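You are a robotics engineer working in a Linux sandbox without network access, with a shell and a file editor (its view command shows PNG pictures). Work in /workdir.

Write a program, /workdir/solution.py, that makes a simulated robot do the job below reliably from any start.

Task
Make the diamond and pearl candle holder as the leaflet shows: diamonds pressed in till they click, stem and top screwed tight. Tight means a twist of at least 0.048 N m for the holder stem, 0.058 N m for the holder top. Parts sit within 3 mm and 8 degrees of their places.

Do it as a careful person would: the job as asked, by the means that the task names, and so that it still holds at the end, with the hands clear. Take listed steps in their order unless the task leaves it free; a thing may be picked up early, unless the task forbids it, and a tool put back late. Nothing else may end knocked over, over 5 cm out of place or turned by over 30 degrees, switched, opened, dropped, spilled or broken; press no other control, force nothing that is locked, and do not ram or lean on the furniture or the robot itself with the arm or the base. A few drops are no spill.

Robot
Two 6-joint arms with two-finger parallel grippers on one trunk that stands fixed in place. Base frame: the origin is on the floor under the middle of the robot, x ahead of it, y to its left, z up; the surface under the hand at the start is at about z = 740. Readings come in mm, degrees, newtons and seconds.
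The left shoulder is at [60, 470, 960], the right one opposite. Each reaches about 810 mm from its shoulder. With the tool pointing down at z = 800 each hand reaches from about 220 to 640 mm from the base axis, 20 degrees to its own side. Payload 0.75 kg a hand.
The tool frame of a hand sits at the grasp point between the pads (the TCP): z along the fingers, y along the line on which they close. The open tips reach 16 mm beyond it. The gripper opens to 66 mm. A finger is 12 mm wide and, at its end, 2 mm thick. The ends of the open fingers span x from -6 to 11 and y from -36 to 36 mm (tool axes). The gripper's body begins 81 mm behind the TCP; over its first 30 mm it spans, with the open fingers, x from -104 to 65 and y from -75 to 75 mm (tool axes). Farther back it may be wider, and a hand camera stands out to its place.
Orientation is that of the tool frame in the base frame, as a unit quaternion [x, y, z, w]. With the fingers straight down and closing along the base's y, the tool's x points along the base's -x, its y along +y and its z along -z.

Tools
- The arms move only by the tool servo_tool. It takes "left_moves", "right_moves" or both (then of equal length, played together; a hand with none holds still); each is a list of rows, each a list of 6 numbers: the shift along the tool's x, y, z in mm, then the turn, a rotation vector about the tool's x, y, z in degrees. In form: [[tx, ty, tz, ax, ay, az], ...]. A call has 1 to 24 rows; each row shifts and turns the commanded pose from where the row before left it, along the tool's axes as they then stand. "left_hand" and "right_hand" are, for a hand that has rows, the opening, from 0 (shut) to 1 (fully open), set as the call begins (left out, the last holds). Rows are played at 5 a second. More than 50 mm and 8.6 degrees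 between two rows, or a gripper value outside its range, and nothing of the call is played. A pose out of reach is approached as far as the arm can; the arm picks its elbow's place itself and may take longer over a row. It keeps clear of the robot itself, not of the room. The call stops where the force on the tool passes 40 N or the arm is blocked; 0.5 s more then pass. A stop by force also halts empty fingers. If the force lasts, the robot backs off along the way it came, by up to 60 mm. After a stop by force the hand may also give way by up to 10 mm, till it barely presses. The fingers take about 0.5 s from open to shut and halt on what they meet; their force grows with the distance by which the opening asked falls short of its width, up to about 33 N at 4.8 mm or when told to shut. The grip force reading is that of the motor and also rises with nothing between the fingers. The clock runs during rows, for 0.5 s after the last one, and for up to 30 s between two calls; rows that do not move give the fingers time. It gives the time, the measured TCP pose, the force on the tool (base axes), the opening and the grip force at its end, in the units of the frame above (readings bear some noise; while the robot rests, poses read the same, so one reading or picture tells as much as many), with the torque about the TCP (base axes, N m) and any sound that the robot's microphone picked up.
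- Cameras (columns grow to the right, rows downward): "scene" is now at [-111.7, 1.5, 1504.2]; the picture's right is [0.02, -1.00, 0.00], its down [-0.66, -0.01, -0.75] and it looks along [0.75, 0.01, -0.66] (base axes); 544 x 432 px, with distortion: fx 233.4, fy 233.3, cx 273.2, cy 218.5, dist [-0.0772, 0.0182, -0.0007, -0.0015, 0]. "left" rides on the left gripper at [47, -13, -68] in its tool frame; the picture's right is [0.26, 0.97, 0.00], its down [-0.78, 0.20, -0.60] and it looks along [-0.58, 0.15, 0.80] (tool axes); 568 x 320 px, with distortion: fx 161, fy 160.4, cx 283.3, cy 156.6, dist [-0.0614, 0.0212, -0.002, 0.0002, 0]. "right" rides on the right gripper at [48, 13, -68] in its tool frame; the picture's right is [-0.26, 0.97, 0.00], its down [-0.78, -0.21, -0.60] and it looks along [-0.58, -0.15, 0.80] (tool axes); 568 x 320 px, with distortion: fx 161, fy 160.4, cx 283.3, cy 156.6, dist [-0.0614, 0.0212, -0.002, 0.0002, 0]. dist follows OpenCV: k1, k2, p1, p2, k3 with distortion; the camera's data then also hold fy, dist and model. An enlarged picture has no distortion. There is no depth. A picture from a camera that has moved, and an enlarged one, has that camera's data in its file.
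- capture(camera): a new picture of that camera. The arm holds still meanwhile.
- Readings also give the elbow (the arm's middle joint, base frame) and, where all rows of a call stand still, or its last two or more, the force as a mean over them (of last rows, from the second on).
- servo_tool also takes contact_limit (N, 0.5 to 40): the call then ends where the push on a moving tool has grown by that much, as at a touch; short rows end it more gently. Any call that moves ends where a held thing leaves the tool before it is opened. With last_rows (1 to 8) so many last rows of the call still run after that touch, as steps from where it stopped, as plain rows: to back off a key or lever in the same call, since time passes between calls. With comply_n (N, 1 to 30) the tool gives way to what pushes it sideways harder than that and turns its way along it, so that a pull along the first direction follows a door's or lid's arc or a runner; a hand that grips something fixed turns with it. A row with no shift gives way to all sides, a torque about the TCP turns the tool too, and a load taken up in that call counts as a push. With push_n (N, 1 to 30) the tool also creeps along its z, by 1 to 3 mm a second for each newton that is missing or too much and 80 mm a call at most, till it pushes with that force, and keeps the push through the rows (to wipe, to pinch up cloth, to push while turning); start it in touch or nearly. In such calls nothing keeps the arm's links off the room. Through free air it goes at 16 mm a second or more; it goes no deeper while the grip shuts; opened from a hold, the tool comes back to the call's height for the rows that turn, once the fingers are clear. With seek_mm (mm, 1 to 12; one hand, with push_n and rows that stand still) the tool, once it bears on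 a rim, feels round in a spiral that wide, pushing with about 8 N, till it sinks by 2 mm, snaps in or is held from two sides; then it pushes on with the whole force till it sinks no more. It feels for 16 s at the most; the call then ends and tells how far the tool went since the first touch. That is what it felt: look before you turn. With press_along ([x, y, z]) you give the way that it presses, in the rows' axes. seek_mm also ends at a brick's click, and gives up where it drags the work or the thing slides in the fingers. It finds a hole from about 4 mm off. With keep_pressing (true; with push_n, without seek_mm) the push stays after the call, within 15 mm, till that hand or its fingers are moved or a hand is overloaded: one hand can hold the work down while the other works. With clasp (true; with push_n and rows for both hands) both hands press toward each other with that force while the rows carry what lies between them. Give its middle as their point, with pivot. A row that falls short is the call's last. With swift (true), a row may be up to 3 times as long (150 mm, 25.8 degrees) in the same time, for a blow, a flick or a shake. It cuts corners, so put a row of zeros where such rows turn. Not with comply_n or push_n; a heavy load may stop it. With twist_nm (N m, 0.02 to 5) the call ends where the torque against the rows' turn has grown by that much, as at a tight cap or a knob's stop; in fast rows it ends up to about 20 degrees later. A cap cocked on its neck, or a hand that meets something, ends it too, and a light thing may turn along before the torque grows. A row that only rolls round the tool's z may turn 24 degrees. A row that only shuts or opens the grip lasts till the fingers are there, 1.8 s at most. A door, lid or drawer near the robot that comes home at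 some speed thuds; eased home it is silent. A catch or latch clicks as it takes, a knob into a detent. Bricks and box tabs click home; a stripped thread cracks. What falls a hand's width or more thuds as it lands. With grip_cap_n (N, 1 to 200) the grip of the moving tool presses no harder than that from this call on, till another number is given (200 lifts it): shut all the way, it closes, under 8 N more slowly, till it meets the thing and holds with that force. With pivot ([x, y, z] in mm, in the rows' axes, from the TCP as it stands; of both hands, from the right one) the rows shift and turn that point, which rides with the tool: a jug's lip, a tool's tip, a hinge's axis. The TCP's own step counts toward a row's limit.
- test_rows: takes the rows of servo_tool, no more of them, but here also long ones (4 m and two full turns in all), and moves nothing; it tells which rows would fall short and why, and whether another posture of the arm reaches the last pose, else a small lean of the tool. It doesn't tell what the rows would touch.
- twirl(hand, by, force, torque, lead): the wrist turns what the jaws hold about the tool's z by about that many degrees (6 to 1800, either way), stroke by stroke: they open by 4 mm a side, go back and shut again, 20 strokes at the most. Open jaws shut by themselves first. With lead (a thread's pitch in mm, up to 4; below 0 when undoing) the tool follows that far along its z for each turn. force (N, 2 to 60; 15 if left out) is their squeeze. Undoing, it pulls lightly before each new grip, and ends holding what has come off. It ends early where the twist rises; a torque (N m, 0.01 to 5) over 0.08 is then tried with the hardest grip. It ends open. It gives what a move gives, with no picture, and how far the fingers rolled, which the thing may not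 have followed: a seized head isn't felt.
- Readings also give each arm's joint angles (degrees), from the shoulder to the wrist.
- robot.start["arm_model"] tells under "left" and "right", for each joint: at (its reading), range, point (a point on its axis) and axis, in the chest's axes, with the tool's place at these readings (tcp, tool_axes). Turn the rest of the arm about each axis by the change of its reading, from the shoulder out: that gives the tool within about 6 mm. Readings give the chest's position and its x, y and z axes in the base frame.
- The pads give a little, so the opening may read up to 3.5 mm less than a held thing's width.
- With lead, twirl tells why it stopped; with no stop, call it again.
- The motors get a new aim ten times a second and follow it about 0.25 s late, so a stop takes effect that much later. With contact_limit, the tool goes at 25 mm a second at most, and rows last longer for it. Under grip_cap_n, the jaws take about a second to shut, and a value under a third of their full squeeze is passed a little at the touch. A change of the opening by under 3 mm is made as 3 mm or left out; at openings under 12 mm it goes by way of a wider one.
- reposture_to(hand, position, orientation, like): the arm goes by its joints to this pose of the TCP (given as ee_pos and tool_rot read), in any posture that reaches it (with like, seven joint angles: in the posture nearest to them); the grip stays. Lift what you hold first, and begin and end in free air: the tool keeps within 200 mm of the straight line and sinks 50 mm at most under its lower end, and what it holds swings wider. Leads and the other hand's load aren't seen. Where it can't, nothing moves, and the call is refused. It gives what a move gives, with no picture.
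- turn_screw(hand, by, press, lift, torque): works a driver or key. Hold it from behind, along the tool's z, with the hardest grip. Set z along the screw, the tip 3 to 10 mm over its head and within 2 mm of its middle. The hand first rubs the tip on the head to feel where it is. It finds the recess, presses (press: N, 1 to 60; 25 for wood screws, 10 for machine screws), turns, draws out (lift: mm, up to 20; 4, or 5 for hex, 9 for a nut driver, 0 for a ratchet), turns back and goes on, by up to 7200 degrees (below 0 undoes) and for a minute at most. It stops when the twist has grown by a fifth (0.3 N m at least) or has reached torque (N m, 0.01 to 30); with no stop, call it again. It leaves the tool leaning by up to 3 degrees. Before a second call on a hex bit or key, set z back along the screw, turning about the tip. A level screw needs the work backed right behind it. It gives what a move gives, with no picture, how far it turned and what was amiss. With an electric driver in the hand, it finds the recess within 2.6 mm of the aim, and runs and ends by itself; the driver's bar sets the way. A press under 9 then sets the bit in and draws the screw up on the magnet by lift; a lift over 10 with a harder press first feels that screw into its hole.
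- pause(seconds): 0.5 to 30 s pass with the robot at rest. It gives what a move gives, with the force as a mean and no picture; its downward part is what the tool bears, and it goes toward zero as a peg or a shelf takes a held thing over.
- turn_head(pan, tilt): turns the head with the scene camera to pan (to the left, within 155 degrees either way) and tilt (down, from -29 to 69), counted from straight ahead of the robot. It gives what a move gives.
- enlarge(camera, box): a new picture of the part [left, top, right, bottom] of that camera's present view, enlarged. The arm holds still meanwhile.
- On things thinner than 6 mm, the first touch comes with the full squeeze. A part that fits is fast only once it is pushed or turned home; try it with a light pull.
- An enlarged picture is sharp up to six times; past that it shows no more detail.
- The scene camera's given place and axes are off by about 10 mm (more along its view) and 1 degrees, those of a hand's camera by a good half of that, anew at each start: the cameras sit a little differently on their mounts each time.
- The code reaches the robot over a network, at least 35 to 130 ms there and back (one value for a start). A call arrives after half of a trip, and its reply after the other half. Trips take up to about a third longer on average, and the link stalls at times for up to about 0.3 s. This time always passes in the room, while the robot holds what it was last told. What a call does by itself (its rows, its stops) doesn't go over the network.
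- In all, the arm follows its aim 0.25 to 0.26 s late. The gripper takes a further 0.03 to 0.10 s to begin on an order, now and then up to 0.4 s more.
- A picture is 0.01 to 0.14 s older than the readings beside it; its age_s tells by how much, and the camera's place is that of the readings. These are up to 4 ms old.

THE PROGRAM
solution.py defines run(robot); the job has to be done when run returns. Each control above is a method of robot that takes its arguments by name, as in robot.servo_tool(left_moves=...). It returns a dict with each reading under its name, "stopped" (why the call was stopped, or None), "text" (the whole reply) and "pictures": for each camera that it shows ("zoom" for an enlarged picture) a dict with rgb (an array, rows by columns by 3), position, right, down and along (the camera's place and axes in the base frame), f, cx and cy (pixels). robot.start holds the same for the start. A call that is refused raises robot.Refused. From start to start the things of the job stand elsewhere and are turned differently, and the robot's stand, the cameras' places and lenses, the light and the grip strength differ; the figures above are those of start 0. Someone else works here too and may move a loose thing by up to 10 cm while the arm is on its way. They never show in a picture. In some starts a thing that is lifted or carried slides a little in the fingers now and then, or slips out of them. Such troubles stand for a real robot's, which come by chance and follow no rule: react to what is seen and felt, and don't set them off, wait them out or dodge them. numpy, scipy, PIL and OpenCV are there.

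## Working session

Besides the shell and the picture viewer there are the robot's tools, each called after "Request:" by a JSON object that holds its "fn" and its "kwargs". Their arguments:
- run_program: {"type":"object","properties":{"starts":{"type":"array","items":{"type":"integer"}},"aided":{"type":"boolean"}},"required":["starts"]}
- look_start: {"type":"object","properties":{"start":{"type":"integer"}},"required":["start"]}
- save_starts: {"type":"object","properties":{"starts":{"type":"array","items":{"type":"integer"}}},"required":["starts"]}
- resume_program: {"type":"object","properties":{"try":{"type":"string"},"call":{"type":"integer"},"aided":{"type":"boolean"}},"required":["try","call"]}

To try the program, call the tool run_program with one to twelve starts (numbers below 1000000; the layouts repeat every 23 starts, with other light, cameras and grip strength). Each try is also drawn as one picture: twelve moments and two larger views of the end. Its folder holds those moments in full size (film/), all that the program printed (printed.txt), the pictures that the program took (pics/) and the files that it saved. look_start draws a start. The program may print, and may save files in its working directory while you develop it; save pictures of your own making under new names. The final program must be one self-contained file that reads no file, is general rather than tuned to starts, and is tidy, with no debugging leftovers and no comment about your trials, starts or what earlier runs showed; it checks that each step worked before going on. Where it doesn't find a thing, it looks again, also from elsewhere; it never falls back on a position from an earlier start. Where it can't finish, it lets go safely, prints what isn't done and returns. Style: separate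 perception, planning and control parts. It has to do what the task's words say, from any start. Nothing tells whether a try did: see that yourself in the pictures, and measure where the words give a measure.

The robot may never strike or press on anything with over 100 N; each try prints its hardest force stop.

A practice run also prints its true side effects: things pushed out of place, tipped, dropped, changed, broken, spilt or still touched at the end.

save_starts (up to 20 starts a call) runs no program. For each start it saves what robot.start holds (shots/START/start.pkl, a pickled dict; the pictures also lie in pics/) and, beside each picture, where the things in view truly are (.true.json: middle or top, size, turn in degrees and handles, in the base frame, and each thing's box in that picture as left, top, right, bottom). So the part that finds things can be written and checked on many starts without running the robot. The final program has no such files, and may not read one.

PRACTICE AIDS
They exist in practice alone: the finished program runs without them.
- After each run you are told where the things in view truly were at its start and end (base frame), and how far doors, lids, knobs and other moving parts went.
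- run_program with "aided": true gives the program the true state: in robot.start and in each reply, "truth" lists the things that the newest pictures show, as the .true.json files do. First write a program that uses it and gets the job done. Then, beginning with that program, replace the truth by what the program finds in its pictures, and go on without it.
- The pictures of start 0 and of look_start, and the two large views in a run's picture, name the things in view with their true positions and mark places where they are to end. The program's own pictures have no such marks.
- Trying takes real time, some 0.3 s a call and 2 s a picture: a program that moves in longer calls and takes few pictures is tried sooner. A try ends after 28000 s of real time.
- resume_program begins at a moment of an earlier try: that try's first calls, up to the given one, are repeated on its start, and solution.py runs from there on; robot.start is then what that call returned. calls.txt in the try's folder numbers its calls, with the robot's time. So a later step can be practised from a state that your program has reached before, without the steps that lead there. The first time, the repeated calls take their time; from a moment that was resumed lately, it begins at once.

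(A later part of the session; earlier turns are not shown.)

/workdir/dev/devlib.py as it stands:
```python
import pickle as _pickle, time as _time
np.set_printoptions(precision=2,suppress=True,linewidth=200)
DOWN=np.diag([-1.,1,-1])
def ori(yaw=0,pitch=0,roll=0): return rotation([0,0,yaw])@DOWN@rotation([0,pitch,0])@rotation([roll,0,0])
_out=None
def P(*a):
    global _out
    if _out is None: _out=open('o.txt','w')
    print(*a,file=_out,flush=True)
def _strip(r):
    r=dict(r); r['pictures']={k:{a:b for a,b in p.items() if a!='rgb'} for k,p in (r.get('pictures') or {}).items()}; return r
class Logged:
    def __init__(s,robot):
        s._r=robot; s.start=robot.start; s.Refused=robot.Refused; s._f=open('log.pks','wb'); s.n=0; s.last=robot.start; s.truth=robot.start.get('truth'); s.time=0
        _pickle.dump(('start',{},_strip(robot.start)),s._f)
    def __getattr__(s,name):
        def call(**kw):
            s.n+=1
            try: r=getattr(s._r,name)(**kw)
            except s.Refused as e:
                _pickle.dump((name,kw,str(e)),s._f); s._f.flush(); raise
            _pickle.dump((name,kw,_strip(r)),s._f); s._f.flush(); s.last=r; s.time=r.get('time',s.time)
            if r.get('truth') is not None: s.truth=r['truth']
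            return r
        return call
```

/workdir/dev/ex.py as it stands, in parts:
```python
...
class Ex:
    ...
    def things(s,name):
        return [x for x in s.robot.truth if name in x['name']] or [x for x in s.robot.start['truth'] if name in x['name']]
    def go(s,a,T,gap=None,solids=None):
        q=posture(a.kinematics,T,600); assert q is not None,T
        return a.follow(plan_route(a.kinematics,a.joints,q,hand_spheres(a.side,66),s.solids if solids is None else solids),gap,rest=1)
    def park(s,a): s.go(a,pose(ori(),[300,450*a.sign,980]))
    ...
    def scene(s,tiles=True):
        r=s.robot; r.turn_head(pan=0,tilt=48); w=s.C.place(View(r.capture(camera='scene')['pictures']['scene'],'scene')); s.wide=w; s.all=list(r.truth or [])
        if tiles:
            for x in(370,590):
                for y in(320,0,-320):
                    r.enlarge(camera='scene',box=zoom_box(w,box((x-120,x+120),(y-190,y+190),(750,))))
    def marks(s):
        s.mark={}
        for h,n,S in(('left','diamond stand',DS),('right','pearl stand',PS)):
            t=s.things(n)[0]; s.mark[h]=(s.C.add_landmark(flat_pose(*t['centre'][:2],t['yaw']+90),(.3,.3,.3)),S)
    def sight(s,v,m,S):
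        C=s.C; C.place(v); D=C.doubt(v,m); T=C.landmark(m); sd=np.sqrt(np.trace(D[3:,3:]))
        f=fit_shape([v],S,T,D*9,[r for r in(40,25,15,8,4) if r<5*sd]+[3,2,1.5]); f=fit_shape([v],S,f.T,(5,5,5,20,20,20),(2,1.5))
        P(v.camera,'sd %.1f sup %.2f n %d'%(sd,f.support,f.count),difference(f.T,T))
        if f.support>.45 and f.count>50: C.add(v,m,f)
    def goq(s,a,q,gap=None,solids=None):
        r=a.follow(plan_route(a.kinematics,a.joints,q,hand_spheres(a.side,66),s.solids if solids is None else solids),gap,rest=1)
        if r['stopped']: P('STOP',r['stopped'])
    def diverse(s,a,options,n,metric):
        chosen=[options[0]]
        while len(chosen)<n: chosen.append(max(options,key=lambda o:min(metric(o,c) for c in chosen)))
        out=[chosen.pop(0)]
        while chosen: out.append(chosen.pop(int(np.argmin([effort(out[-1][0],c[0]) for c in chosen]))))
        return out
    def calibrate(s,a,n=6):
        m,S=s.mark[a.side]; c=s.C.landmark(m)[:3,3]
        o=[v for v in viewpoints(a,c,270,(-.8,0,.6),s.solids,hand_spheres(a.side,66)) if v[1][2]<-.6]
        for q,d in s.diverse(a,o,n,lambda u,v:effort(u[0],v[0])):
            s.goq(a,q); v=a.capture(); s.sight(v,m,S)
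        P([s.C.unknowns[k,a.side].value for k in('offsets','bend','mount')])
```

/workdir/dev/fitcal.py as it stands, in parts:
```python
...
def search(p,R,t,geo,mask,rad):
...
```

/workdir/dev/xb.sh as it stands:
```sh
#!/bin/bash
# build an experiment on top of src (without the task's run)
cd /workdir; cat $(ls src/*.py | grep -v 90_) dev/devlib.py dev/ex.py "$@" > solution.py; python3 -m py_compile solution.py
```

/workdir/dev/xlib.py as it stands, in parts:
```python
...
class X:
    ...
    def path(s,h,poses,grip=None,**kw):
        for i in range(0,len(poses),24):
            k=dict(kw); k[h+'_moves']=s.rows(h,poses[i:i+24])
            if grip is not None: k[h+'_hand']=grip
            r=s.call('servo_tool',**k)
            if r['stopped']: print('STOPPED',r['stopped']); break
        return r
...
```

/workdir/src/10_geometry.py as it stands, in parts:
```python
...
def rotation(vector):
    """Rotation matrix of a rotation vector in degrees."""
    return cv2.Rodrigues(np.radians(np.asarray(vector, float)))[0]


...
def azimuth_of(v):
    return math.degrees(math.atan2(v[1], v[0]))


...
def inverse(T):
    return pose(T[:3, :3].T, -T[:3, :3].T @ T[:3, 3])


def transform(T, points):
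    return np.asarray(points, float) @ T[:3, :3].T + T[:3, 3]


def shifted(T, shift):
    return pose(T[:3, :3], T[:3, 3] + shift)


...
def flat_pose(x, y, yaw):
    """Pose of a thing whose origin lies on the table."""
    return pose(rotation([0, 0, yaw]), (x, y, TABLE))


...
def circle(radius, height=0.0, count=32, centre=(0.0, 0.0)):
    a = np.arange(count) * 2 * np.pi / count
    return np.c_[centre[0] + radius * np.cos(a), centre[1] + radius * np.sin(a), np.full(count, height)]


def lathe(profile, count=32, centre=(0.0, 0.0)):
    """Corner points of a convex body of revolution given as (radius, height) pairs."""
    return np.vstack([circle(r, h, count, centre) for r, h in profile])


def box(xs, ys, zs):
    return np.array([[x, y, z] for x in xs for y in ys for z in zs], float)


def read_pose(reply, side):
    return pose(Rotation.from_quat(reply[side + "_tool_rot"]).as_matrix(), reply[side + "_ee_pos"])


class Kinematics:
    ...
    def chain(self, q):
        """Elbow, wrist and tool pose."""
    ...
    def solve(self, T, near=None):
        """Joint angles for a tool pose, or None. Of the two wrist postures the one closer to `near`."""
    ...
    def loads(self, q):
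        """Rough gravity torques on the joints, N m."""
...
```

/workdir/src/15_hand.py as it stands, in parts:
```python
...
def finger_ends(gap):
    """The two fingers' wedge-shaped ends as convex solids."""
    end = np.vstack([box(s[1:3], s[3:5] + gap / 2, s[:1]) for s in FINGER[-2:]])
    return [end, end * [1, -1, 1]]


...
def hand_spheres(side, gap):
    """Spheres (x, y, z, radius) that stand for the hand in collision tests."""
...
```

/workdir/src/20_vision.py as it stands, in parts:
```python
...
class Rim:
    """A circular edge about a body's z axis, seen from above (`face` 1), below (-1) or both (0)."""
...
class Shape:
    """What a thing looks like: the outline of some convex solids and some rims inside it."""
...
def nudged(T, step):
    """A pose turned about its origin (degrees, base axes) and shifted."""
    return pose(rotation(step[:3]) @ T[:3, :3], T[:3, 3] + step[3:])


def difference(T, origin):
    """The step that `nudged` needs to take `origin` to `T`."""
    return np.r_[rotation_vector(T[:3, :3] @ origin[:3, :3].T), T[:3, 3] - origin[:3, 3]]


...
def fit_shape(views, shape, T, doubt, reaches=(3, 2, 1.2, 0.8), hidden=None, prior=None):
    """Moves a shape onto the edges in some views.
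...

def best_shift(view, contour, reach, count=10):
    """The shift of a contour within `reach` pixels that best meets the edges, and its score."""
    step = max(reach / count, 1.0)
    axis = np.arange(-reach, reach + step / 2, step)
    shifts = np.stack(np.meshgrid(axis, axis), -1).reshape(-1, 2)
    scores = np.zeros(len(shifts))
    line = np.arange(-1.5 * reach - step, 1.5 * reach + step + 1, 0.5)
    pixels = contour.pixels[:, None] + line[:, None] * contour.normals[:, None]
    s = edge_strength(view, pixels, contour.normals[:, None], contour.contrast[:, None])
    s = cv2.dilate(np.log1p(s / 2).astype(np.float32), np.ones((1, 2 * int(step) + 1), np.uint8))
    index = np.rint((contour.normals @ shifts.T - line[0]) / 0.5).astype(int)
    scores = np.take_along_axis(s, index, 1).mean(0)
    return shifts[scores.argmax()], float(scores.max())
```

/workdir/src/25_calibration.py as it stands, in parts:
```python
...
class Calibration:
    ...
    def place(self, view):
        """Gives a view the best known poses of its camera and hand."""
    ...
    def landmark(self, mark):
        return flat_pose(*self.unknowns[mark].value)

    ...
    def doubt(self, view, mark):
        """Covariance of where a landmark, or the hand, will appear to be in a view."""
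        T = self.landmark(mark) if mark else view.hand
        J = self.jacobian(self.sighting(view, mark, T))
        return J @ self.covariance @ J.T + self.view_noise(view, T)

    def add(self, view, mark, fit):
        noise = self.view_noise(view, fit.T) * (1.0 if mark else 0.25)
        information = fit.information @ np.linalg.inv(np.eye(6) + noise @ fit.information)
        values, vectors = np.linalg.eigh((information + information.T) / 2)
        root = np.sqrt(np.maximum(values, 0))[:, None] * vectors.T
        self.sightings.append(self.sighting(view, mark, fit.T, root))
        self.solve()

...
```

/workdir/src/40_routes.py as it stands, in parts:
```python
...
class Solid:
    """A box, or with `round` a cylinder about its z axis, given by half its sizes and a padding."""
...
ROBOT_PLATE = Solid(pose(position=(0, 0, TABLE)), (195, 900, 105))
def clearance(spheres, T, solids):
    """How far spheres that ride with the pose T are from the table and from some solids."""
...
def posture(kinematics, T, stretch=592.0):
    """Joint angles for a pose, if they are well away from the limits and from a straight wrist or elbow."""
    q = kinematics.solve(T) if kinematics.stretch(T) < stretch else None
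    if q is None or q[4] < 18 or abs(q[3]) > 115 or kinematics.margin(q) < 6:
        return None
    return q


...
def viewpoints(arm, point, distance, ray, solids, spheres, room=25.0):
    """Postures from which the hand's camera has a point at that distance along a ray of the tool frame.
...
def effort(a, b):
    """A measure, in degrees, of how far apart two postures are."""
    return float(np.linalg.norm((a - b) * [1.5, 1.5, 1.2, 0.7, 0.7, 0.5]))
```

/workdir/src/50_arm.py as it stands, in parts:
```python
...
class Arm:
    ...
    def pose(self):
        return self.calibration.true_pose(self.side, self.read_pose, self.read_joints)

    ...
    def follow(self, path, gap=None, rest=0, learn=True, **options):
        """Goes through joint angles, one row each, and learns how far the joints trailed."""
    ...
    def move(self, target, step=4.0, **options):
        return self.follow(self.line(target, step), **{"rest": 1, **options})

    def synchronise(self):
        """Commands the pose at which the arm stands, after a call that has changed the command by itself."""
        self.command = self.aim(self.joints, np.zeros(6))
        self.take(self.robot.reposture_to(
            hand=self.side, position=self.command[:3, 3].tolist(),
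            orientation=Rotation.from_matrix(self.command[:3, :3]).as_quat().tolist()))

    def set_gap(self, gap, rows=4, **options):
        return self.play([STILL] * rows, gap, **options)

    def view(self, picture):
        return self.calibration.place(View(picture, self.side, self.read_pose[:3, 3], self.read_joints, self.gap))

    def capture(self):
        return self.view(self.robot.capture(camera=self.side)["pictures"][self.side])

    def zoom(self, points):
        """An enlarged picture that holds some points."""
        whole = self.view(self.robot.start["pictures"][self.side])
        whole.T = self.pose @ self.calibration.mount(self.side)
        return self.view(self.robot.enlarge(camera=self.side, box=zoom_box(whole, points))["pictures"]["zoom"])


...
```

View /tmp/t.png

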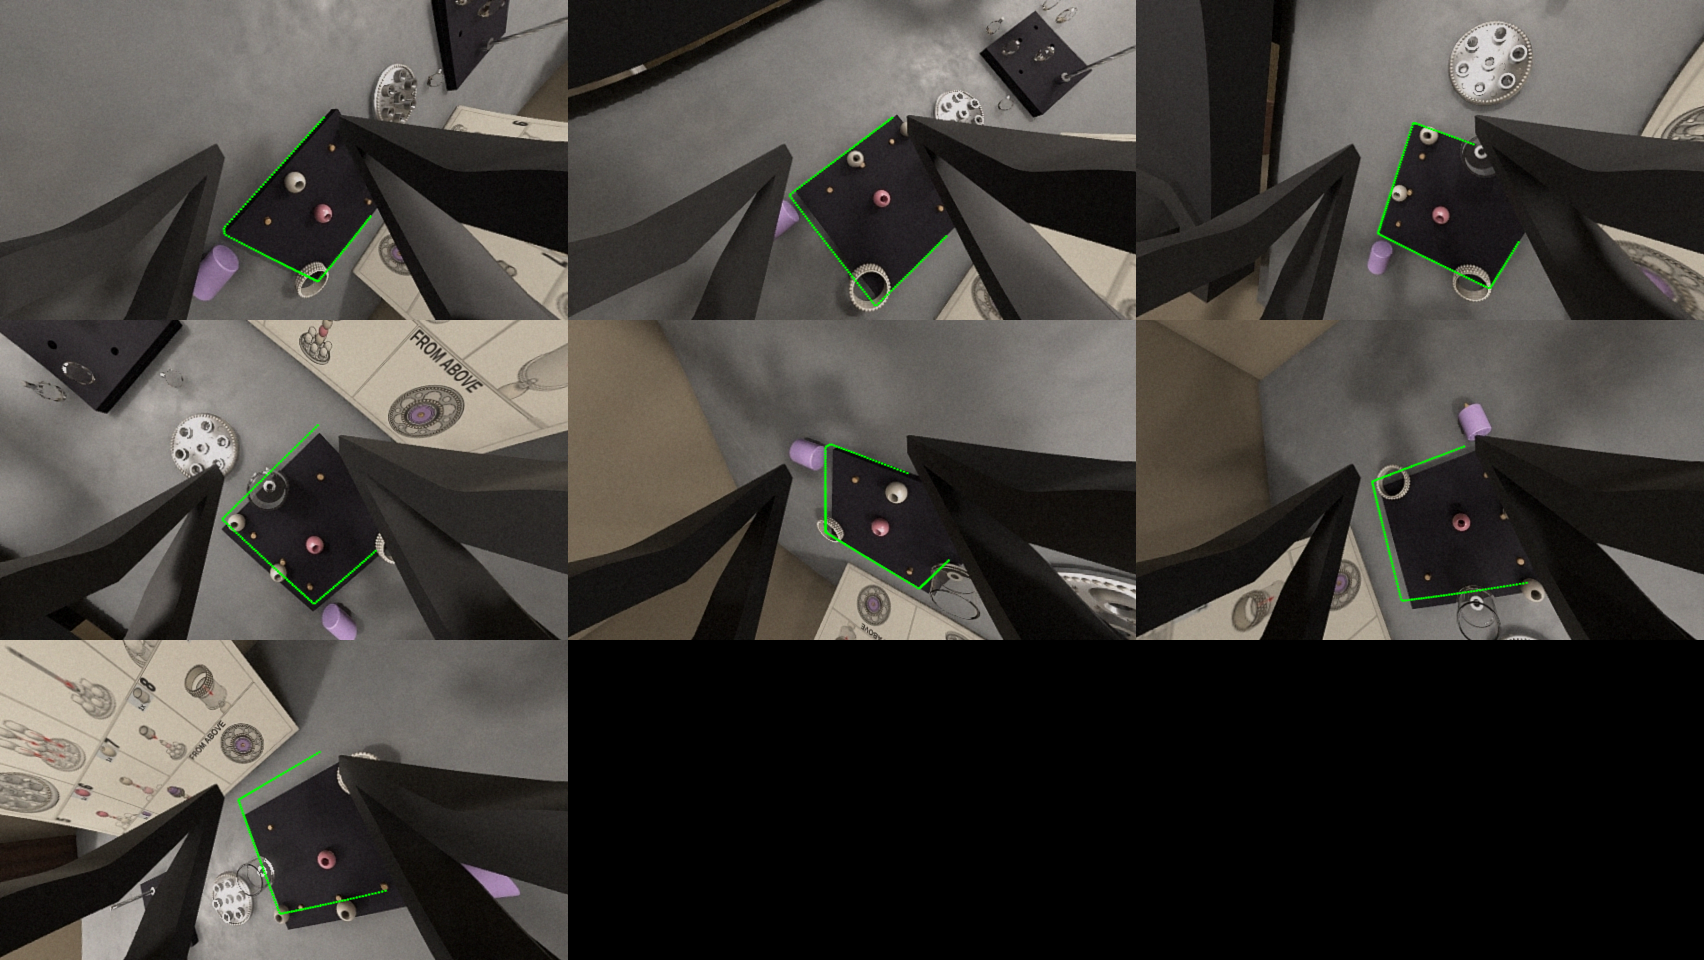

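```bash
cd /workdir; python3 - <<'EOF'
p='/workdir/src/20_vision.py'; s=open(p).read()
a=s.index('def best_shift')
s=s[:a]+'''def locate(view, shape, T, doubt, finest, hidden=None):
    """Like `fit_shape` for a pose that is only roughly known: tries several starts and keeps the best."""
    values, vectors = np.linalg.eigh(doubt[3:, 3:])
    spread = math.sqrt(values.sum())
    starts = [np.zeros(6)]
    if spread > 3 * finest:
        for k in (1, 2):
            step = doubt[:, 3:] @ vectors[:, k] / math.sqrt(values[k])
            starts += [step * share for share in (-1.5, -0.7, 0.7, 1.5)]
    reaches = [finest * k for k in (16, 10, 6, 3.5) if finest * k < 4 * spread] + [2 * finest, 1.3 * finest, finest]
    fits = [fit_shape([view], shape, nudged(T, step), 9 * doubt, reaches, hidden, T) for step in starts]
    return max(fits, key=lambda fit: fit.support * min(fit.count, 60))


'''
open(p,'w').write(s)
p='/workdir/dev/ex.py'; s=open(p).read()
a=s.index('    def calibrate'); 
s=s[:a]+'''    def sight(s,v,m,S):
        C=s.C; C.place(v); T=C.landmark(m); f=locate(v,S,T,C.doubt(v,m),1.5); f=fit_shape([v],S,f.T,(5,5,5,20,20,20),(2,1.5))
        P(v.camera,m,'sup %.2f n %d'%(f.support,f.count),difference(f.T,T))
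        if f.support>.6 and f.count>80: C.add(v,m,f)
    def fingers(s,a):
        v=a.zoom(transform(a.pose,box((0,),(-52,52),(-15,30)))); S=Shape(finger_ends(v.gap),contrast=1,spacing=.6)
        hid=lambda v,p:transform(inverse(v.hand),p)[:,2]<-15
        f=locate(v,S,v.hand,s.C.doubt(v,None),.5,hid); f=fit_shape([v],S,f.T,(5,5,5,20,20,20),(.6,.5),hid)
        P('fingers sup %.2f n %d'%(f.support,f.count),difference(f.T,v.hand))
        if f.support>.6: s.C.add(v,None,f)
    def calibrate(s,a,n=6):
        s.go(a,pose(ori(0,-15),[330,a.sign*330,900])); s.fingers(a)
        m,S=s.mark[a.side]; c=s.C.landmark(m)[:3,3]
        o=[v for v in viewpoints(a,c,270,(-.1,0,1),s.solids,hand_spheres(a.side,66)) if v[1][2]<-.6]
        for q,d in s.diverse(a,o,n,lambda u,v:effort(u[0],v[0])):
            s.goq(a,q); v=a.capture(); s.sight(v,m,S); s.sight(v,*s.mark['left' if a.side=='right' else 'right'])
        P([s.C.unknowns[k,a.side].value for k in('offsets','bend','mount')])
    def world(s,skip=None):
        out=[ROBOT_PLATE,Solid(pose(position=(770,0,740)),(100,600,400))]
        for t in s.all:
            c=np.array(t['centre']); z=np.array(t['size'])/2
            if skip is not None and np.linalg.norm(c-skip)<8: continue
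            if 'stand' in t['name']: out.append(Solid(pose(rotation([0,0,t['yaw']]),c),z))
            else: out.append(Solid(pose(position=c),(z[0],z[0],z[2]),True))
        return out
    def update(s):
        s.robot.capture(camera='scene'); new=list(s.robot.truth); s.all=new+[t for t in s.all if 'stand' in t['name'] and t['name'] not in [u['name'] for u in new]]; s.solids=s.world()
    def show(s,*names):
        s.robot.capture(camera='scene')
        for t in s.robot.truth:
            if any(n in t['name'] for n in names) and t['centre'][0]<420 and abs(t['centre'][1])<80: P('   T',t['name'],t['centre'],'yaw',t['yaw'],'tilt',t['tilt'],t['foot_top_z'])
    def say(s,a,r,tag=''):
        t=[l for l in r['text'].split('\\n') if not l.startswith(('left_','right_','time:','chest','head pan','left joints','right joints','stops so far'))]
        P(tag,'t%.0f'%r['time'],a.pose[:3,3],'F',a.force,'M',np.array(r[a.side+'_wrist_torque']),'gap',a.gap,'grip',r[a.side+'_grip_force'],' | '.join(t))
    def grasps(s,a,point,tilts,inhand,gap,solids,room=1.,back=40):
        out=[]
        for t in tilts:
            for yaw in range(0,360,10):
                R=ori(yaw,t); T=pose(R,point-R@inhand); q=posture(a.kinematics,T); up=posture(a.kinematics,shifted(T,Z*back))
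                if q is None or up is None: continue
                c=clearance(hand_spheres(a.side,gap),T,solids)
                if c>room: out.append((abs(t)*2+effort(a.joints,q)*.2-min(c,6)*5,T,t,yaw,c))
        out.sort(key=lambda o:o[0]); P('grasp',out[0][2:]); return out[0][1]
    def foot_fit(s,a,T,hidden=None):
        v=a.zoom(transform(T,circle(56,10,8))); f=locate(v,FOOT,T,np.diag([1e-3,1e-3,9,9,9,.01]),.6,hidden); P('foot',f.T[:3,3],azimuth_of(f.T[:3,0]),f.support); return f.T
    def look_foot(s,a,T):
        o=viewpoints(a,T[:3,3],150,(-.15,0,1),s.solids,hand_spheres(a.side,66),20); s.goq(a,o[0][0]); return s.foot_fit(a,T)
    def save(s,name):
        for g in s.C.sightings: g.view.rgb=None; g.view.__dict__.pop('gray',0); g.view.__dict__.pop('gradient',0)
        d={k:v for k,v in s.__dict__.items() if k not in('robot','arms','L','R','C','wide','mark','solids')}
        d['cal']={k:u.value for k,u in s.C.unknowns.items()}; d['mounts']=s.C.mounts; d['trim']={h:a.trim for h,a in s.arms.items()}; d['model']=s.robot.start['arm_model']; d['pics']=_strip(s.robot.start)['pictures']
        _pickle.dump(d,open(name+'.pkl','wb')); P('SAVED',name,'call',s.robot.n)
def resumed(robot,blob):
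    import base64; d=_pickle.loads(base64.b64decode(blob)); robot.start['arm_model']=d.pop('model'); pics=d.pop('pics')
    robot.start['pictures']={k:dict(p,rgb=np.zeros((432,544,3) if k=='scene' else (320,568,3),np.uint8)) for k,p in pics.items()}
    x=Ex(robot); x.C.mounts=d.pop('mounts')
    for k,v in d.pop('cal').items():
        if k in x.C.unknowns: x.C.unknowns[k].value=v
    for h,t in d.pop('trim').items(): x.arms[h].trim=t
    x.__dict__.update(d); x.solids=x.world(); return x
FOOT=Shape([lathe([(49.6,0),(49.6,7)],48)],[Rim(r,17.5,1,tuple(c)) for c in circle(31,0,6)[:,:2] for r in(8.8,6.5)]+[Rim(8.8,17.5,1),Rim(5.4,17.5,1)],spacing=1.5)
'''
open(p,'w').write(s)
EOF
cat > dev/e7.py <<'EOF'
def run(robot):
    import os; P(os.getcwd(),os.path.exists('/workdir/runs'))
    x=Ex(robot); r=x.robot; L,R=x.L,x.R
    for a in(L,R): x.park(a)
    x.scene(False); x.marks(); t=x.things('foot')[0]; F=flat_pose(*t['centre'][:2],t['yaw'])
    x.calibrate(L,5); x.park(L); x.calibrate(R,5); x.solids=x.world()
    F=x.look_foot(R,F)
    G=x.grasps(R,F[:3,3]+Z*15,(0,10,-10,20,-20,30,-30,40,-40),np.array([4,0,13.5]),30,x.world(np.array(t['centre'])))
    x.go(R,shifted(G,Z*35),30); x.say(R,R.move(shifted(G,Z*10))); x.say(R,R.move(G,3,contact_limit=6),'down'); P(G[:3,3])
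    x.say(R,R.set_gap(0,5),'shut'); held=inverse(R.pose)@F
    x.say(R,R.move(shifted(G,Z*45),6,rest=4),'lift'); R.zoom(transform(R.pose@held,circle(56,10,8))); r.capture(camera='scene'); P(x.things('foot'))
    best=None
    for yaw in range(0,360,10):
        T=flat_pose(335,0,yaw)@inverse(held); q=posture(R.kinematics,T)
        if q is not None and (best is None or effort(q,R.joints)<best[0]): best=effort(q,R.joints),T,yaw
    G=best[1]; x.say(R,R.move(shifted(G,Z*45),20),'carry'); x.say(R,R.move(shifted(G,Z*8)));
    x.say(R,R.move(shifted(G,-Z*6),3,contact_limit=4),'down'); P(G[:3,3],best[2]); x.say(R,R.set_gap(30),'open'); R.move(shifted(R.pose,Z*50),10); x.park(R); x.update(); x.show('foot')
    x.F=F=x.look_foot(L,flat_pose(335,0,best[2])); x.save('s1')
    d=min([t for t in x.all if 'diamond' in t['name'] and t['tilt']==0 and 'stand' not in t['name']],key=lambda t:np.linalg.norm(np.array(t['centre'])-L.kinematics.shoulder)); c=np.array(d['centre'])
    G=x.grasps(L,c+Z*3.5,(0,10,-10,20,-20),np.array([3.5,0,8]),34,x.world(c))
    x.go(L,shifted(G,Z*35),34); L.zoom(circle(18,c[2],8,c[:2])); L.move(shifted(G,Z*10)); x.say(L,L.move(G,3,contact_limit=6),'down'); P(G[:3,3])
    x.say(L,L.set_gap(0,5),'shut'); held=inverse(L.pose)@pose(position=c+Z*3.5); P('held',held[:3,3])
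    x.say(L,L.move(shifted(G,Z*45),6,rest=4),'lift'); L.zoom(transform(L.pose@held,box(*[(-16,16)]*3)))
    S=transform(F,[31,0,18+6+10.5]); G=x.grasps(L,S,(0,),held[:3,3],30,[])
    x.go(L,shifted(G,Z*30)); x.foot_fit(L,F); L.move(shifted(G,Z*8)); x.say(L,L.move(G,3),'above'); P(G[:3,3])
    for k in range(1,26):
        rep=L.follow([L.kinematics.solve(shifted(G,-Z*k))],rest=3,learn=False); x.say(L,rep,k)
        if k%5==0: x.show('diamond','foot')
        if 'click' in rep['text'] or rep['stopped']: break
    x.show('diamond','foot'); L.synchronise(); L.set_gap(32); L.move(shifted(L.pose,Z*50),10); x.show('diamond','foot'); x.foot_fit(L,F); x.update(); x.save('s2')
EOF
dev/xb.sh dev/e7.py
```

```text
(no output)
```

Request:
{"fn": "run_program", "kwargs": {"starts": [2], "aided": true}}

```text
start 2: the program ran to its end; ended at 168 s after 106 calls; force stops 0; side effects: none; picture: runs/011_start2/film.png
truly, at the start (base frame, mm): holder foot middle [556.0, -10.0, 749.0], turned 133.0 degrees; large white pearl middle [495.0, -126.0, 751.0], turned 15.0 degrees; large pink pearl middle [600.0, -304.0, 762.0], turned 150.0 degrees; large white pearl middle [443.0, -329.0, 762.0], turned -2.0 degrees; pearl band middle [531.0, -312.0, 759.0], turned 88.0 degrees; votive candle middle [510.0, -379.0, 767.0], turned -112.0 degrees; large diamond middle [518.0, 331.0, 750.0], turned 153.0 degrees; large diamond middle [465.0, 170.0, 761.0], turned -90.0 degrees; large diamond middle [465.0, 118.0, 761.0], turned -90.0 degrees; large diamond middle [533.0, 278.0, 750.0], turned -50.0 degrees; large diamond middle [382.0, 137.0, 750.0], turned 90.0 degrees; large diamond middle [515.0, 118.0, 761.0], turned -90.0 degrees; holder stem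 middle [575.0, 170.0, 793.0], turned -90.0 degrees; holder top middle [593.0, -195.0, 776.0], turned -90.0 degrees; pearl stand middle [535.0, -250.0, 750.0], turned -90.0 degrees; diamond stand middle [520.0, 170.0, 747.0], turned -90.0 degrees
truly, at the end (base frame, mm): holder foot middle [557.0, -10.0, 749.0], turned 133.0 degrees; large white pearl middle [495.0, -126.0, 751.0], turned 15.0 degrees; large pink pearl middle [600.0, -304.0, 762.0], turned 150.0 degrees; large white pearl middle [443.0, -329.0, 762.0], turned -2.0 degrees; pearl band middle [531.0, -312.0, 759.0], turned 88.0 degrees; votive candle middle [510.0, -379.0, 767.0], turned -112.0 degrees; large diamond middle [518.0, 331.0, 750.0], turned 153.0 degrees; large diamond middle [336.0, 29.0, 754.0], turned -110.0 degrees; large diamond middle [465.0, 118.0, 761.0], turned -90.0 degrees; large diamond middle [533.0, 278.0, 750.0], turned -50.0 degrees; large diamond middle [382.0, 137.0, 750.0], turned 90.0 degrees; large diamond middle [515.0, 118.0, 761.0], turned -90.0 degrees; holder stem middle [575.0, 170.0, 793.0], turned -90.0 degrees; holder top middle [593.0, -195.0, 776.0], turned -90.0 degrees; diamond stand middle [520.0, 170.0, 747.0], turned -90.0 degrees; pearl stand middle [535.0, -250.0, 750.0], turned -90.0 degrees
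```

```bash
cd /workdir; cat runs/011_start2/o.txt
```

```text
/workdir/runs/011_start2 True
fingers sup 0.93 n 241 [-0.78 -0.14 -0.08  0.46  5.06  0.44]
left ('landmark', 7) sup 0.97 n 122 [ 3.27 -3.17 -6.45 -8.66 -3.89 -9.6 ]
left ('landmark', 8) sup 0.00 n 0 [0. 0. 0. 0. 0. 0.]
left ('landmark', 7) sup 0.99 n 128 [-0.25 -0.94  1.11 10.78  4.56  8.42]
left ('landmark', 8) sup 0.63 n 128 [-0.53  0.03  0.23  2.83 -5.54  1.62]
left ('landmark', 7) sup 0.96 n 128 [-0.64 -0.58 -0.82  5.33 -4.1   1.03]
left ('landmark', 8) sup 0.00 n 0 [0. 0. 0. 0. 0. 0.]
left ('landmark', 7) sup 0.91 n 138 [ 1.1   0.31 -0.26 -4.03  1.27 -3.87]
left ('landmark', 8) sup 0.83 n 206 [ 0.55 -0.61  0.93  1.4  -2.98 -2.17]
left ('landmark', 7) sup 0.99 n 123 [-0.34  0.48 -0.1   0.14 -0.51  0.21]
left ('landmark', 8) sup 0.00 n 0 [0. 0. 0. 0. 0. 0.]
[array([-1.14, -0.39,  0.77,  3.14, -0.86,  3.37]), array([ 0.  , -0.06,  0.06,  0.43, -0.43,  0.  ]), array([-0.55,  0.29,  0.42, -5.13, -2.25, -1.05])]
fingers sup 0.76 n 251 [ 0.06 -0.53 -0.39 -0.81  1.11 -0.32]
right ('landmark', 8) sup 0.90 n 143 [-0.34 -0.87 -3.46  6.   -0.94  1.51]
right ('landmark', 7) sup 1.00 n 36 [ 0.5   0.91  0.97 -0.21  7.83 -3.13]
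right ('landmark', 8) sup 0.78 n 131 [-0.14 -0.57 -0.68  5.71  0.58  3.25]
right ('landmark', 7) sup 0.00 n 0 [0. 0. 0. 0. 0. 0.]
right ('landmark', 8) sup 0.84 n 127 [-0.53 -0.13 -0.17  2.75 -0.03  0.98]
right ('landmark', 7) sup 0.91 n 12 [ 0.4   0.37  0.28 -2.23  1.53 -1.6 ]
right ('landmark', 8) sup 0.74 n 135 [-0.53 -0.15 -0.7   2.68 -2.39  1.59]
right ('landmark', 7) sup 0.00 n 0 [0. 0. 0. 0. 0. 0.]
right ('landmark', 8) sup 0.85 n 156 [-0.51 -0.36 -0.15 -1.06  1.54 -0.11]
right ('landmark', 7) sup 0.94 n 96 [-0.72 -0.58 -2.64  2.77  5.38 -1.73]
[array([-1.32, -1.27,  0.37,  4.14, -0.82, -6.89]), array([ 0.  ,  0.06,  0.14, -0.2 , -0.22,  0.  ]), array([-0.03,  0.24, -0.3 , -1.23,  1.01,  0.61])]
foot [557.91  -9.57 740.49] 133.3421975596912 0.6899563174208708
grasp (30, 210, 11.21161252213335)
 t83 [550.89 -13.14 778.37] F [-7.3 -7.6  3.3] M [-0.13  0.15 -0.07] gap 30.0 grip 0.1 
down t84 [549.68 -14.64 769.78] F [-6.6 -6.2 -1. ] M [ 0.17 -0.19  0.08] gap 30.0 grip 0.0 stopped in row 4 (right hand): the force on the tool changed by as much as was asked; the commanded pose now lies on the row's line, as far along as the tool got
[549.06 -14.68 765.18]
shut t86 [548.86 -12.89 773.4 ] F [-7.14 -7.46  0.44] M [ 0.11 -0.15  0.05] gap 0.0 grip 26.0 
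lift t90 [551.2  -14.67 811.26] F [10.78 11.48 -4.89] M [ 0.18 -0.18  0.08] gap 0.0 grip 25.5 
[{'name': 'holder foot', 'centre': [557.0, -10.0, 749.0], 'size': [100.0, 100.0, 18.0], 'yaw': 133.0, 'tilt': 0, 'foot_top_z': [740.0, 758.0]}]
carry t93 [326.57   4.97 817.19] F [ -3.  -11.4   1.1] M [ 0.18 -0.1   0.19] gap 0.0 grip 25.3 
 t96 [328.23   6.1  783.45] F [-0.2  1.7  3. ] M [-0.22  0.07 -0.18] gap 0.0 grip 25.8 
down t97 [327.81   5.18 779.6 ] F [ 1.2  5.1 -2.4] M [-0.25 -0.03 -0.12] gap 0.0 grip 25.8 right hand out of reach, approached as far as the arm can: row 3 (row 3: the arm would meet the robot's body; short by 3.0 mm and 0.0 degrees) | stopped in row 3 (right hand): the force on the tool changed by as much as was asked; the commanded pose now lies on the row's line, as far along as the tool got
[326.87   5.23 772.9 ] 80
open t99 [327.81   5.08 779.6 ] F [ 1.54  5.35 -0.95] M [-0.19 -0.03 -0.08] gap 30.0 grip 0.0 
foot [327.6   -0.06 739.98] 77.7197477710294 0.032841493360408695
SAVED s1 call 57
grasp (0, 0, 2.2999999999999545)
down t117 [469.04 169.53 774.56] F [ 4.3 -3.1  1.1] M [ 0.07  0.13 -0.01] gap 33.8 grip 0.0 stopped in row 5 (left hand): the force on the tool changed by as much as was asked; the commanded pose now lies on the row's line, as far along as the tool got
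[468.5 170.  772.5]
shut t119 [469.04 169.38 774.76] F [-0.02  0.21  0.35] M [-0.22 -0.13  0.01] gap 19.8 grip 32.7 
held [ 4.1   0.61 10.24]
lift t123 [467.94 171.11 816.19] F [ 0.96 -0.88 -5.36] M [-0.04 -0.21 -0.02] gap 19.8 grip 32.5 
grasp (0, 340, 29.018615629407122)
foot [333.34  -2.37 739.97] 75.57662319647179 0.06910011323599172
above t128 [339.86  29.93 784.98] F [ 1.2 -2.8  3. ] M [0.13 0.16 0.04] gap 19.8 grip 32.6 
[337.84  28.25 784.72]
1 t130 [339.3   29.41 784.61] F [-4.2   7.83  1.81] M [ 0.15 -0.01 -0.01] gap 19.8 grip 32.6 
2 t131 [339.97  28.87 783.13] F [ 1.22 -1.36  2.76] M [ 0.22  0.03 -0.02] gap 19.8 grip 33.6 
3 t133 [339.69  28.63 782.35] F [ 0.6  -0.63  2.74] M [ 0.2   0.09 -0.04] gap 19.8 grip 33.0 
4 t134 [339.62  28.75 782.05] F [ 0.21 -0.03  3.05] M [ 0.19  0.08 -0.03] gap 19.8 grip 32.9 
5 t135 [339.57  28.65 780.27] F [ 0.38 -0.22  2.95] M [ 0.24  0.08 -0.03] gap 19.8 grip 33.4 
   T large diamond [335.0, 32.0, 766.0] yaw -110.0 tilt 0 [752.0, 780.0]
6 t137 [339.61  28.67 779.08] F [ 1.03 -0.87  2.96] M [ 0.23  0.11 -0.04] gap 19.8 grip 32.7 
7 t138 [338.24  29.56 777.  ] F [-5.01  8.76  2.07] M [-0.13 -0.18 -0.03] gap 19.8 grip 32.9 
8 t140 [339.12  29.34 776.1 ] F [ 5.47 -8.67 -3.09] M [0.2  0.19 0.04] gap 19.8 grip 33.2 
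9 t141 [339.12  29.34 776.1 ] F [-1.49  2.93  1.11] M [ 0.03 -0.01 -0.02] gap 19.8 grip 33.1 
10 t142 [338.88  29.38 775.  ] F [-4.85  8.37  1.99] M [ 0.08 -0.04  0.  ] gap 19.8 grip 32.9 
   T large diamond [335.0, 32.0, 761.0] yaw -110.0 tilt 0 [747.0, 774.0]
11 t144 [339.8   27.81 773.75] F [-4.93  8.82  2.35] M [-0.03 -0.05  0.03] gap 19.8 grip 33.1 
12 t145 [339.15  28.04 772.86] F [ 4.61 -7.5  -4.68] M [-0.18 -0.14 -0.04] gap 19.8 grip 33.4 
13 t146 [338.48  29.06 770.86] F [ 2.71 -4.73  0.28] M [ 0.24  0.07 -0.01] gap 19.8 grip 32.7 
14 t148 [338.16  29.87 770.74] F [-5.4   9.19  2.1 ] M [-0.24 -0.04  0.03] gap 19.8 grip 32.8 
15 t149 [339.91  27.07 770.06] F [-0.95  1.45  1.95] M [0.15 0.15 0.04] gap 19.8 grip 32.8 
   T large diamond [336.0, 30.0, 756.0] yaw -110.0 tilt 0 [742.0, 769.0]
16 t151 [337.8   29.98 767.52] F [-0.53  1.62  2.97] M [-0.21 -0.11  0.03] gap 19.8 grip 33.2 
17 t152 [338.81  28.43 767.96] F [-5.11  8.73  2.5 ] M [-0.07 -0.11 -0.05] gap 19.8 grip 33.0 
18 t153 [338.94  27.82 767.82] F [ 4.83 -7.94 -2.71] M [ 0.15  0.   -0.03] gap 19.8 grip 32.9 
19 t155 [339.26  27.67 767.88] F [ 1.28 -1.97  7.82] M [0.2  0.25 0.1 ] gap 19.8 grip 33.2 
20 t156 [339.26  27.67 767.88] F [-2.38  3.01  7.07] M [-0.04  0.09  0.05] gap 19.8 grip 31.8 
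   T large diamond [335.0, 31.0, 754.0] yaw -110.0 tilt 0 [740.0, 767.0]
21 t158 [339.6   27.2  767.88] F [-6.28  9.54  7.77] M [-0.21 -0.03  0.  ] gap 19.8 grip 33.2 
22 t159 [339.87  26.96 767.88] F [ 0.71 -1.38 10.94] M [0.2  0.2  0.06] gap 19.8 grip 33.4 
23 t160 [339.96  26.85 767.79] F [ 1.28 -2.53 12.68] M [0.27 0.27 0.03] gap 19.8 grip 33.2 
24 t162 [340.07  26.77 767.89] F [ 0.51 -1.32 13.49] M [0.27 0.23 0.04] gap 19.8 grip 33.0 
25 t163 [339.9   26.34 767.9 ] F [-0.69  0.44 14.37] M [0.24 0.28 0.07] gap 19.8 grip 32.6 
   T large diamond [336.0, 29.0, 754.0] yaw -110.0 tilt 0 [740.0, 767.0]
   T large diamond [336.0, 29.0, 754.0] yaw -110.0 tilt 0 [740.0, 767.0]
   T large diamond [336.0, 29.0, 754.0] yaw -110.0 tilt 0 [740.0, 767.0]
foot [322.5  -2.7 739.9] 69.22154703376037 0.0764406651049366
SAVED s2 call 106
```

```bash
cd /workdir; cat > dev/e8.py <<'EOF'
def run(robot):
    import re
    x=Ex(robot); r=x.robot; L,R=x.L,x.R
    for a in(L,R): x.park(a)
    D=[]
    for yaw in range(0,360,30):
      for t in(0,-30,30,-45,45):
        for z in(765,800) if t==0 else (765,):
            T=pose(ori(yaw,t),[420,60,z]); q=posture(L.kinematics,T)
            if q is None: continue
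            r.reposture_to(hand='left',position=[380,150,900],orientation=Rotation.from_matrix(T[:3,:3]).as_quat().tolist()) if posture(L.kinematics,pose(T[:3,:3],[380,150,900])) is not None else None
            C=read_pose(r.last,'left') if 'left_ee_pos' in r.last else None
            if C is None or np.linalg.norm(difference(C,pose(T[:3,:3],[380,150,900])))>15: continue
            rows=[list(T[:3,:3].T@(T[:3,3]-[380,150,900]))+[0,0,0]]+[list(T[:3,:3].T@[-10,0,0])+[0,0,0]]*23
            tx=r.test_rows(left_moves=[[round(float(v),1) for v in w] for w in rows])['text']
            m=re.search(r'row (\d+)',tx); k=int(m.group(1)) if m else None
            if k:
                Tk=shifted(T,[-10*(k-1),0,0]); s=hand_spheres('left',66); c=transform(Tk,s[:,:3]); e,w,_=L.kinematics.chain(L.kinematics.solve(Tk))
                i=np.argmin(c[:,0]-s[:,3]); P(yaw,t,z,'x',Tk[0,3],'min',c[i],s[i,3],'wrist',w,tx[:160].replace('\n',' '))
            else: P(yaw,t,z,tx[:100])
EOF
dev/xb.sh dev/e8.py
```

```text
(no output)
```

Request:
{"fn": "run_program", "kwargs": {"starts": [2]}}

```text
start 2: the program ran to its end; ended at 72 s after 84 calls; force stops 0; side effects: none; picture: runs/012_start2/film.png
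truly, at the start (base frame, mm): holder foot middle [556.0, -10.0, 749.0], turned 133.0 degrees; large white pearl middle [495.0, -126.0, 751.0], turned 15.0 degrees; large pink pearl middle [600.0, -304.0, 762.0], turned 150.0 degrees; large white pearl middle [443.0, -329.0, 762.0], turned -2.0 degrees; pearl band middle [531.0, -312.0, 759.0], turned 88.0 degrees; votive candle middle [510.0, -379.0, 767.0], turned -112.0 degrees; large diamond middle [518.0, 331.0, 750.0], turned 153.0 degrees; large diamond middle [465.0, 170.0, 761.0], turned -90.0 degrees; large diamond middle [465.0, 118.0, 761.0], turned -90.0 degrees; large diamond middle [533.0, 278.0, 750.0], turned -50.0 degrees; large diamond middle [382.0, 137.0, 750.0], turned 90.0 degrees; large diamond middle [515.0, 118.0, 761.0], turned -90.0 degrees; holder stem middle [575.0, 170.0, 793.0], turned -90.0 degrees; holder top middle [593.0, -195.0, 776.0], turned -90.0 degrees; pearl stand middle [535.0, -250.0, 750.0], turned -90.0 degrees; diamond stand middle [520.0, 170.0, 747.0], turned -90.0 degrees
truly, at the end (base frame, mm): holder foot middle [556.0, -10.0, 749.0], turned 133.0 degrees; large white pearl middle [495.0, -126.0, 751.0], turned 15.0 degrees; large pink pearl middle [600.0, -304.0, 762.0], turned 150.0 degrees; large white pearl middle [443.0, -329.0, 762.0], turned -2.0 degrees; pearl band middle [531.0, -312.0, 759.0], turned 88.0 degrees; votive candle middle [510.0, -379.0, 767.0], turned -112.0 degrees; large diamond middle [518.0, 331.0, 750.0], turned 153.0 degrees; large diamond middle [465.0, 170.0, 761.0], turned -90.0 degrees; large diamond middle [465.0, 118.0, 761.0], turned -90.0 degrees; large diamond middle [533.0, 278.0, 750.0], turned -50.0 degrees;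 large diamond middle [382.0, 137.0, 750.0], turned 90.0 degrees; large diamond middle [515.0, 118.0, 761.0], turned -90.0 degrees; holder stem middle [575.0, 170.0, 793.0], turned -90.0 degrees; holder top middle [593.0, -195.0, 776.0], turned -90.0 degrees; diamond stand middle [520.0, 170.0, 747.0], turned -90.0 degrees; pearl stand middle [535.0, -250.0, 750.0], turned -90.0 degrees
```

```bash
cd /workdir; cat runs/012_start2/o.txt | cut -c1-230
```

```text
0 0 765 x 230.0 min [174.  45. 847.] 22.0 wrist [230.    60.   964.72] left hand would fall short: row 20, 21, 22, 23, 24 (row 20: the arm would meet the robot's body; short by 4.0 mm and 0.0 degrees; no clear posture reaches the 
0 0 800 x 190.0 min [134.  45. 882.] 22.0 wrist [190.    60.   999.72] left hand would fall short: row 24 (row 24: the arm would meet the robot's body; short by 6.0 mm and 0.0 degrees; no clear posture reaches the last pose from h
0 -30 765 x 270.0 min [167.5   60.   942.54] 48.0 wrist [170.14  60.   937.96] left hand would fall short: row 16, 17, 18, 19, 20, 21, 22, 23, 24 (row 16: the arm would meet the robot's body; short by 8.0 mm and 0.0 degrees; no cl
0 -45 765 x 280.0 min [135.04  60.   909.96] 48.0 wrist [138.78  60.   906.22] left hand would fall short: row 15, 16, 17, 18, 19, 20, 21, 22, 23, 24 (row 15: the arm would meet the robot's body; short by 12.0 mm and 0.0 degrees; 
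30 0 765 x 220.0 min [179.    19.01 847.  ] 22.0 wrist [220.    60.   964.72] left hand would fall short: row 21, 22, 23, 24 (row 21: the arm would meet the robot's body; short by 13.0 mm and 0.0 degrees; no clear posture reaches 
30 0 800 x 220.0 min [179.    19.01 882.  ] 22.0 wrist [220.    60.   999.72] left hand would fall short: row 21, 22, 23, 24 (row 21: the arm would meet the robot's body; short by 4.0 mm and 0.0 degrees; no clear posture reaches t
30 -30 765 x 260.0 min [171.23   8.75 942.54] 48.0 wrist [173.52  10.07 937.96] left hand would fall short: row 17, 18, 19, 20, 21, 22, 23, 24 (row 17: the arm would meet the robot's body; short by 6.0 mm and 0.0 degrees; no clear
30 30 765 x 200.0 min [168.98  82.1  756.  ] 0.0 wrist [286.48 109.93 937.96] left hand would fall short: row 23, 24 (row 23: the arm would meet the robot's body; short by 7.0 mm and 0.0 degrees; no clear posture reaches the last 
30 -45 765 x 280.0 min [154.46 -12.48 909.96] 48.0 wrist [157.7  -10.61 906.22] left hand would fall short: row 15, 16, 17, 18, 19, 20, 21, 22, 23, 24 (row 15: the arm would meet the robot's body; short by 5.0 mm and 0.0 degrees; 
60 30 765 x 220.0 min [185.61 124.44 855.87] 19.0 wrist [269.93 146.48 937.96] left hand would fall short: row 21, 22, 23, 24 (row 21: the arm would meet the robot's body; short by 10.0 mm and 0.0 degrees; no clear posture reaches
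60 45 765 x 210.0 min [165.89 105.61 818.27] 0.0 wrist [280.61 182.3  906.22] left hand would fall short: row 22, 23, 24 (row 22: the arm would meet the robot's body; short by 12.0 mm and 0.0 degrees; no clear posture reaches the 
90 30 765 x 250.0 min [188.   119.39 843.87] 19.0 wrist [250.   159.86 937.96] left hand would fall short: row 18, 19, 20, 21, 22, 23, 24 (row 18: the arm would meet the robot's body; short by 4.0 mm and 0.0 degrees; no clear post
90 45 765 x 250.0 min [188.   137.78 825.81] 19.0 wrist [250.   201.22 906.22] left hand would fall short: row 18, 19, 20, 21, 22, 23, 24 (row 18: the arm would meet the robot's body; short by 4.0 mm and 0.0 degrees; no clear post
120 0 765 x 320.0 min [260.31  39.39 863.  ] 19.0 wrist [320.    60.   964.72] left hand would fall short: row 11, 12, 13, 14, 15, 16, 17, 18, 19, 20, 21, 22, 23, 24 (row 11: joint 6 at its end (1 is at the shoulder); short by 11.
120 0 800 x 320.0 min [260.31  39.39 898.  ] 19.0 wrist [320.    60.   999.72] left hand would fall short: row 11, 12, 13, 14, 15, 16, 17, 18, 19, 20, 21, 22, 23, 24 (row 11: joint 6 at its end (1 is at the shoulder); short by 11.
150 0 765 x 220.0 min [150.72 100.   879.  ] 32.0 wrist [220.    60.   964.72] left hand would fall short: row 21, 22, 23, 24 (row 21: the arm would meet the robot's body; short by 12.0 mm and 0.0 degrees; no clear posture reaches
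150 0 800 x 220.0 min [150.72 100.   914.  ] 32.0 wrist [220.    60.   999.72] left hand would fall short: row 21, 22, 23, 24 (row 21: the arm would meet the robot's body; short by 5.0 mm and 0.0 degrees; no clear posture reaches 
150 30 765 x 310.0 min [200.64 123.14 823.73] 32.0 wrist [223.52 109.93 937.96] left hand would fall short: row 12, 13, 14, 15, 16, 17, 18, 19, 20, 21, 22, 23, 24 (row 12: the arm would meet the robot's body; short by 13.0 mm and 
180 0 765 x 200.0 min [120.  60. 879.] 32.0 wrist [200.    60.   964.72] left hand would fall short: row 23, 24 (row 23: the arm would meet the robot's body; short by 5.0 mm and 0.0 degrees; no clear posture reaches the last pose 
180 0 800 x 190.0 min [110.  60. 914.] 32.0 wrist [190.    60.   999.72] left hand would fall short: row 24 (row 24: the arm would meet the robot's body; short by 9.0 mm and 0.0 degrees; no clear posture reaches the last pose from
180 30 765 x 330.0 min [203.72  60.   823.73] 32.0 wrist [230.14  60.   937.96] left hand would fall short: row 10, 11, 12, 13, 14, 15, 16, 17, 18, 19, 20, 21, 22, 23, 24 (row 10: the arm would meet the robot's body; short by 6.0 
180 45 765 x 330.0 min [185.04  60.   909.96] 48.0 wrist [188.78  60.   906.22] left hand would fall short: row 10, 11, 12, 13, 14, 15, 16, 17, 18, 19, 20, 21, 22, 23, 24 (row 10: the arm would meet the robot's body; short by 10.0
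210 0 765 x 220.0 min [150.72  20.   879.  ] 32.0 wrist [220.    60.   964.72] left hand would fall short: row 21, 22, 23, 24 (row 21: the arm would meet the robot's body; short by 12.0 mm and 0.0 degrees; no clear posture reaches
210 0 800 x 220.0 min [150.72  20.   914.  ] 32.0 wrist [220.    60.   999.72] left hand would fall short: row 21, 22, 23, 24 (row 21: the arm would meet the robot's body; short by 5.0 mm and 0.0 degrees; no clear posture reaches 
210 -30 765 x 200.0 min [189.36  53.86 903.73] 32.0 wrist [286.48 109.93 937.96] left hand would fall short: row 23, 24 (row 23: the arm would meet the robot's body; short by 7.0 mm and 0.0 degrees; no clear posture reaches the la
210 30 765 x 320.0 min [210.64  -3.14 823.73] 32.0 wrist [233.52  10.07 937.96] left hand would fall short: row 11, 12, 13, 14, 15, 16, 17, 18, 19, 20, 21, 22, 23, 24 (row 11: the arm would meet the robot's body; short by 4.0 mm a
210 45 765 x 320.0 min [194.46 -12.48 909.96] 48.0 wrist [197.7  -10.61 906.22] left hand would fall short: row 11, 12, 13, 14, 15, 16, 17, 18, 19, 20, 21, 22, 23, 24 (row 11: the arm would meet the robot's body; short by 8.0 mm a
240 -30 765 x 220.0 min [185.61 124.44 855.87] 19.0 wrist [269.93 146.48 937.96] left hand would fall short: row 21, 22, 23, 24 (row 21: the arm would meet the robot's body; short by 10.0 mm and 0.0 degrees; no clear posture reach
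240 -45 765 x 220.0 min [176.13 106.01 817.8 ] 0.0 wrist [290.61 182.3  906.22] left hand would fall short: row 21, 22, 23, 24 (row 21: the arm would meet the robot's body; short by 4.0 mm and 0.0 degrees; no clear posture reaches
270 -30 765 x 250.0 min [188.    98.61 855.87] 19.0 wrist [250.   159.86 937.96] left hand would fall short: row 18, 19, 20, 21, 22, 23, 24 (row 18: the arm would meet the robot's body; short by 4.0 mm and 0.0 degrees; no clear po
270 -45 765 x 250.0 min [188.   120.81 842.78] 19.0 wrist [250.   201.22 906.22] left hand would fall short: row 18, 19, 20, 21, 22, 23, 24 (row 18: the arm would meet the robot's body; short by 4.0 mm and 0.0 degrees; no clear po
300 0 765 x 240.0 min [180.31  39.39 863.  ] 19.0 wrist [240.    60.   964.72] left hand would fall short: row 19, 20, 21, 22, 23, 24 (row 19: the arm would meet the robot's body; short by 4.0 mm and 0.0 degrees; no clear posture 
300 0 800 x 230.0 min [170.31  39.39 898.  ] 19.0 wrist [230.    60.   999.72] left hand would fall short: row 20, 21, 22, 23, 24 (row 20: the arm would meet the robot's body; short by 6.0 mm and 0.0 degrees; no clear posture reac
330 0 765 x 220.0 min [164.    75.01 847.  ] 22.0 wrist [220.    60.   964.72] left hand would fall short: row 21, 22, 23, 24 (row 21: the arm would meet the robot's body; short by 13.0 mm and 0.0 degrees; no clear posture reaches
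330 0 800 x 220.0 min [164.    75.01 882.  ] 22.0 wrist [220.    60.   999.72] left hand would fall short: row 21, 22, 23, 24 (row 21: the arm would meet the robot's body; short by 4.0 mm and 0.0 degrees; no clear posture reaches 
330 -30 765 x 260.0 min [171.23 111.25 942.54] 48.0 wrist [173.52 109.93 937.96] left hand would fall short: row 17, 18, 19, 20, 21, 22, 23, 24 (row 17: the arm would meet the robot's body; short by 11.0 mm and 0.0 degrees; no cle
```

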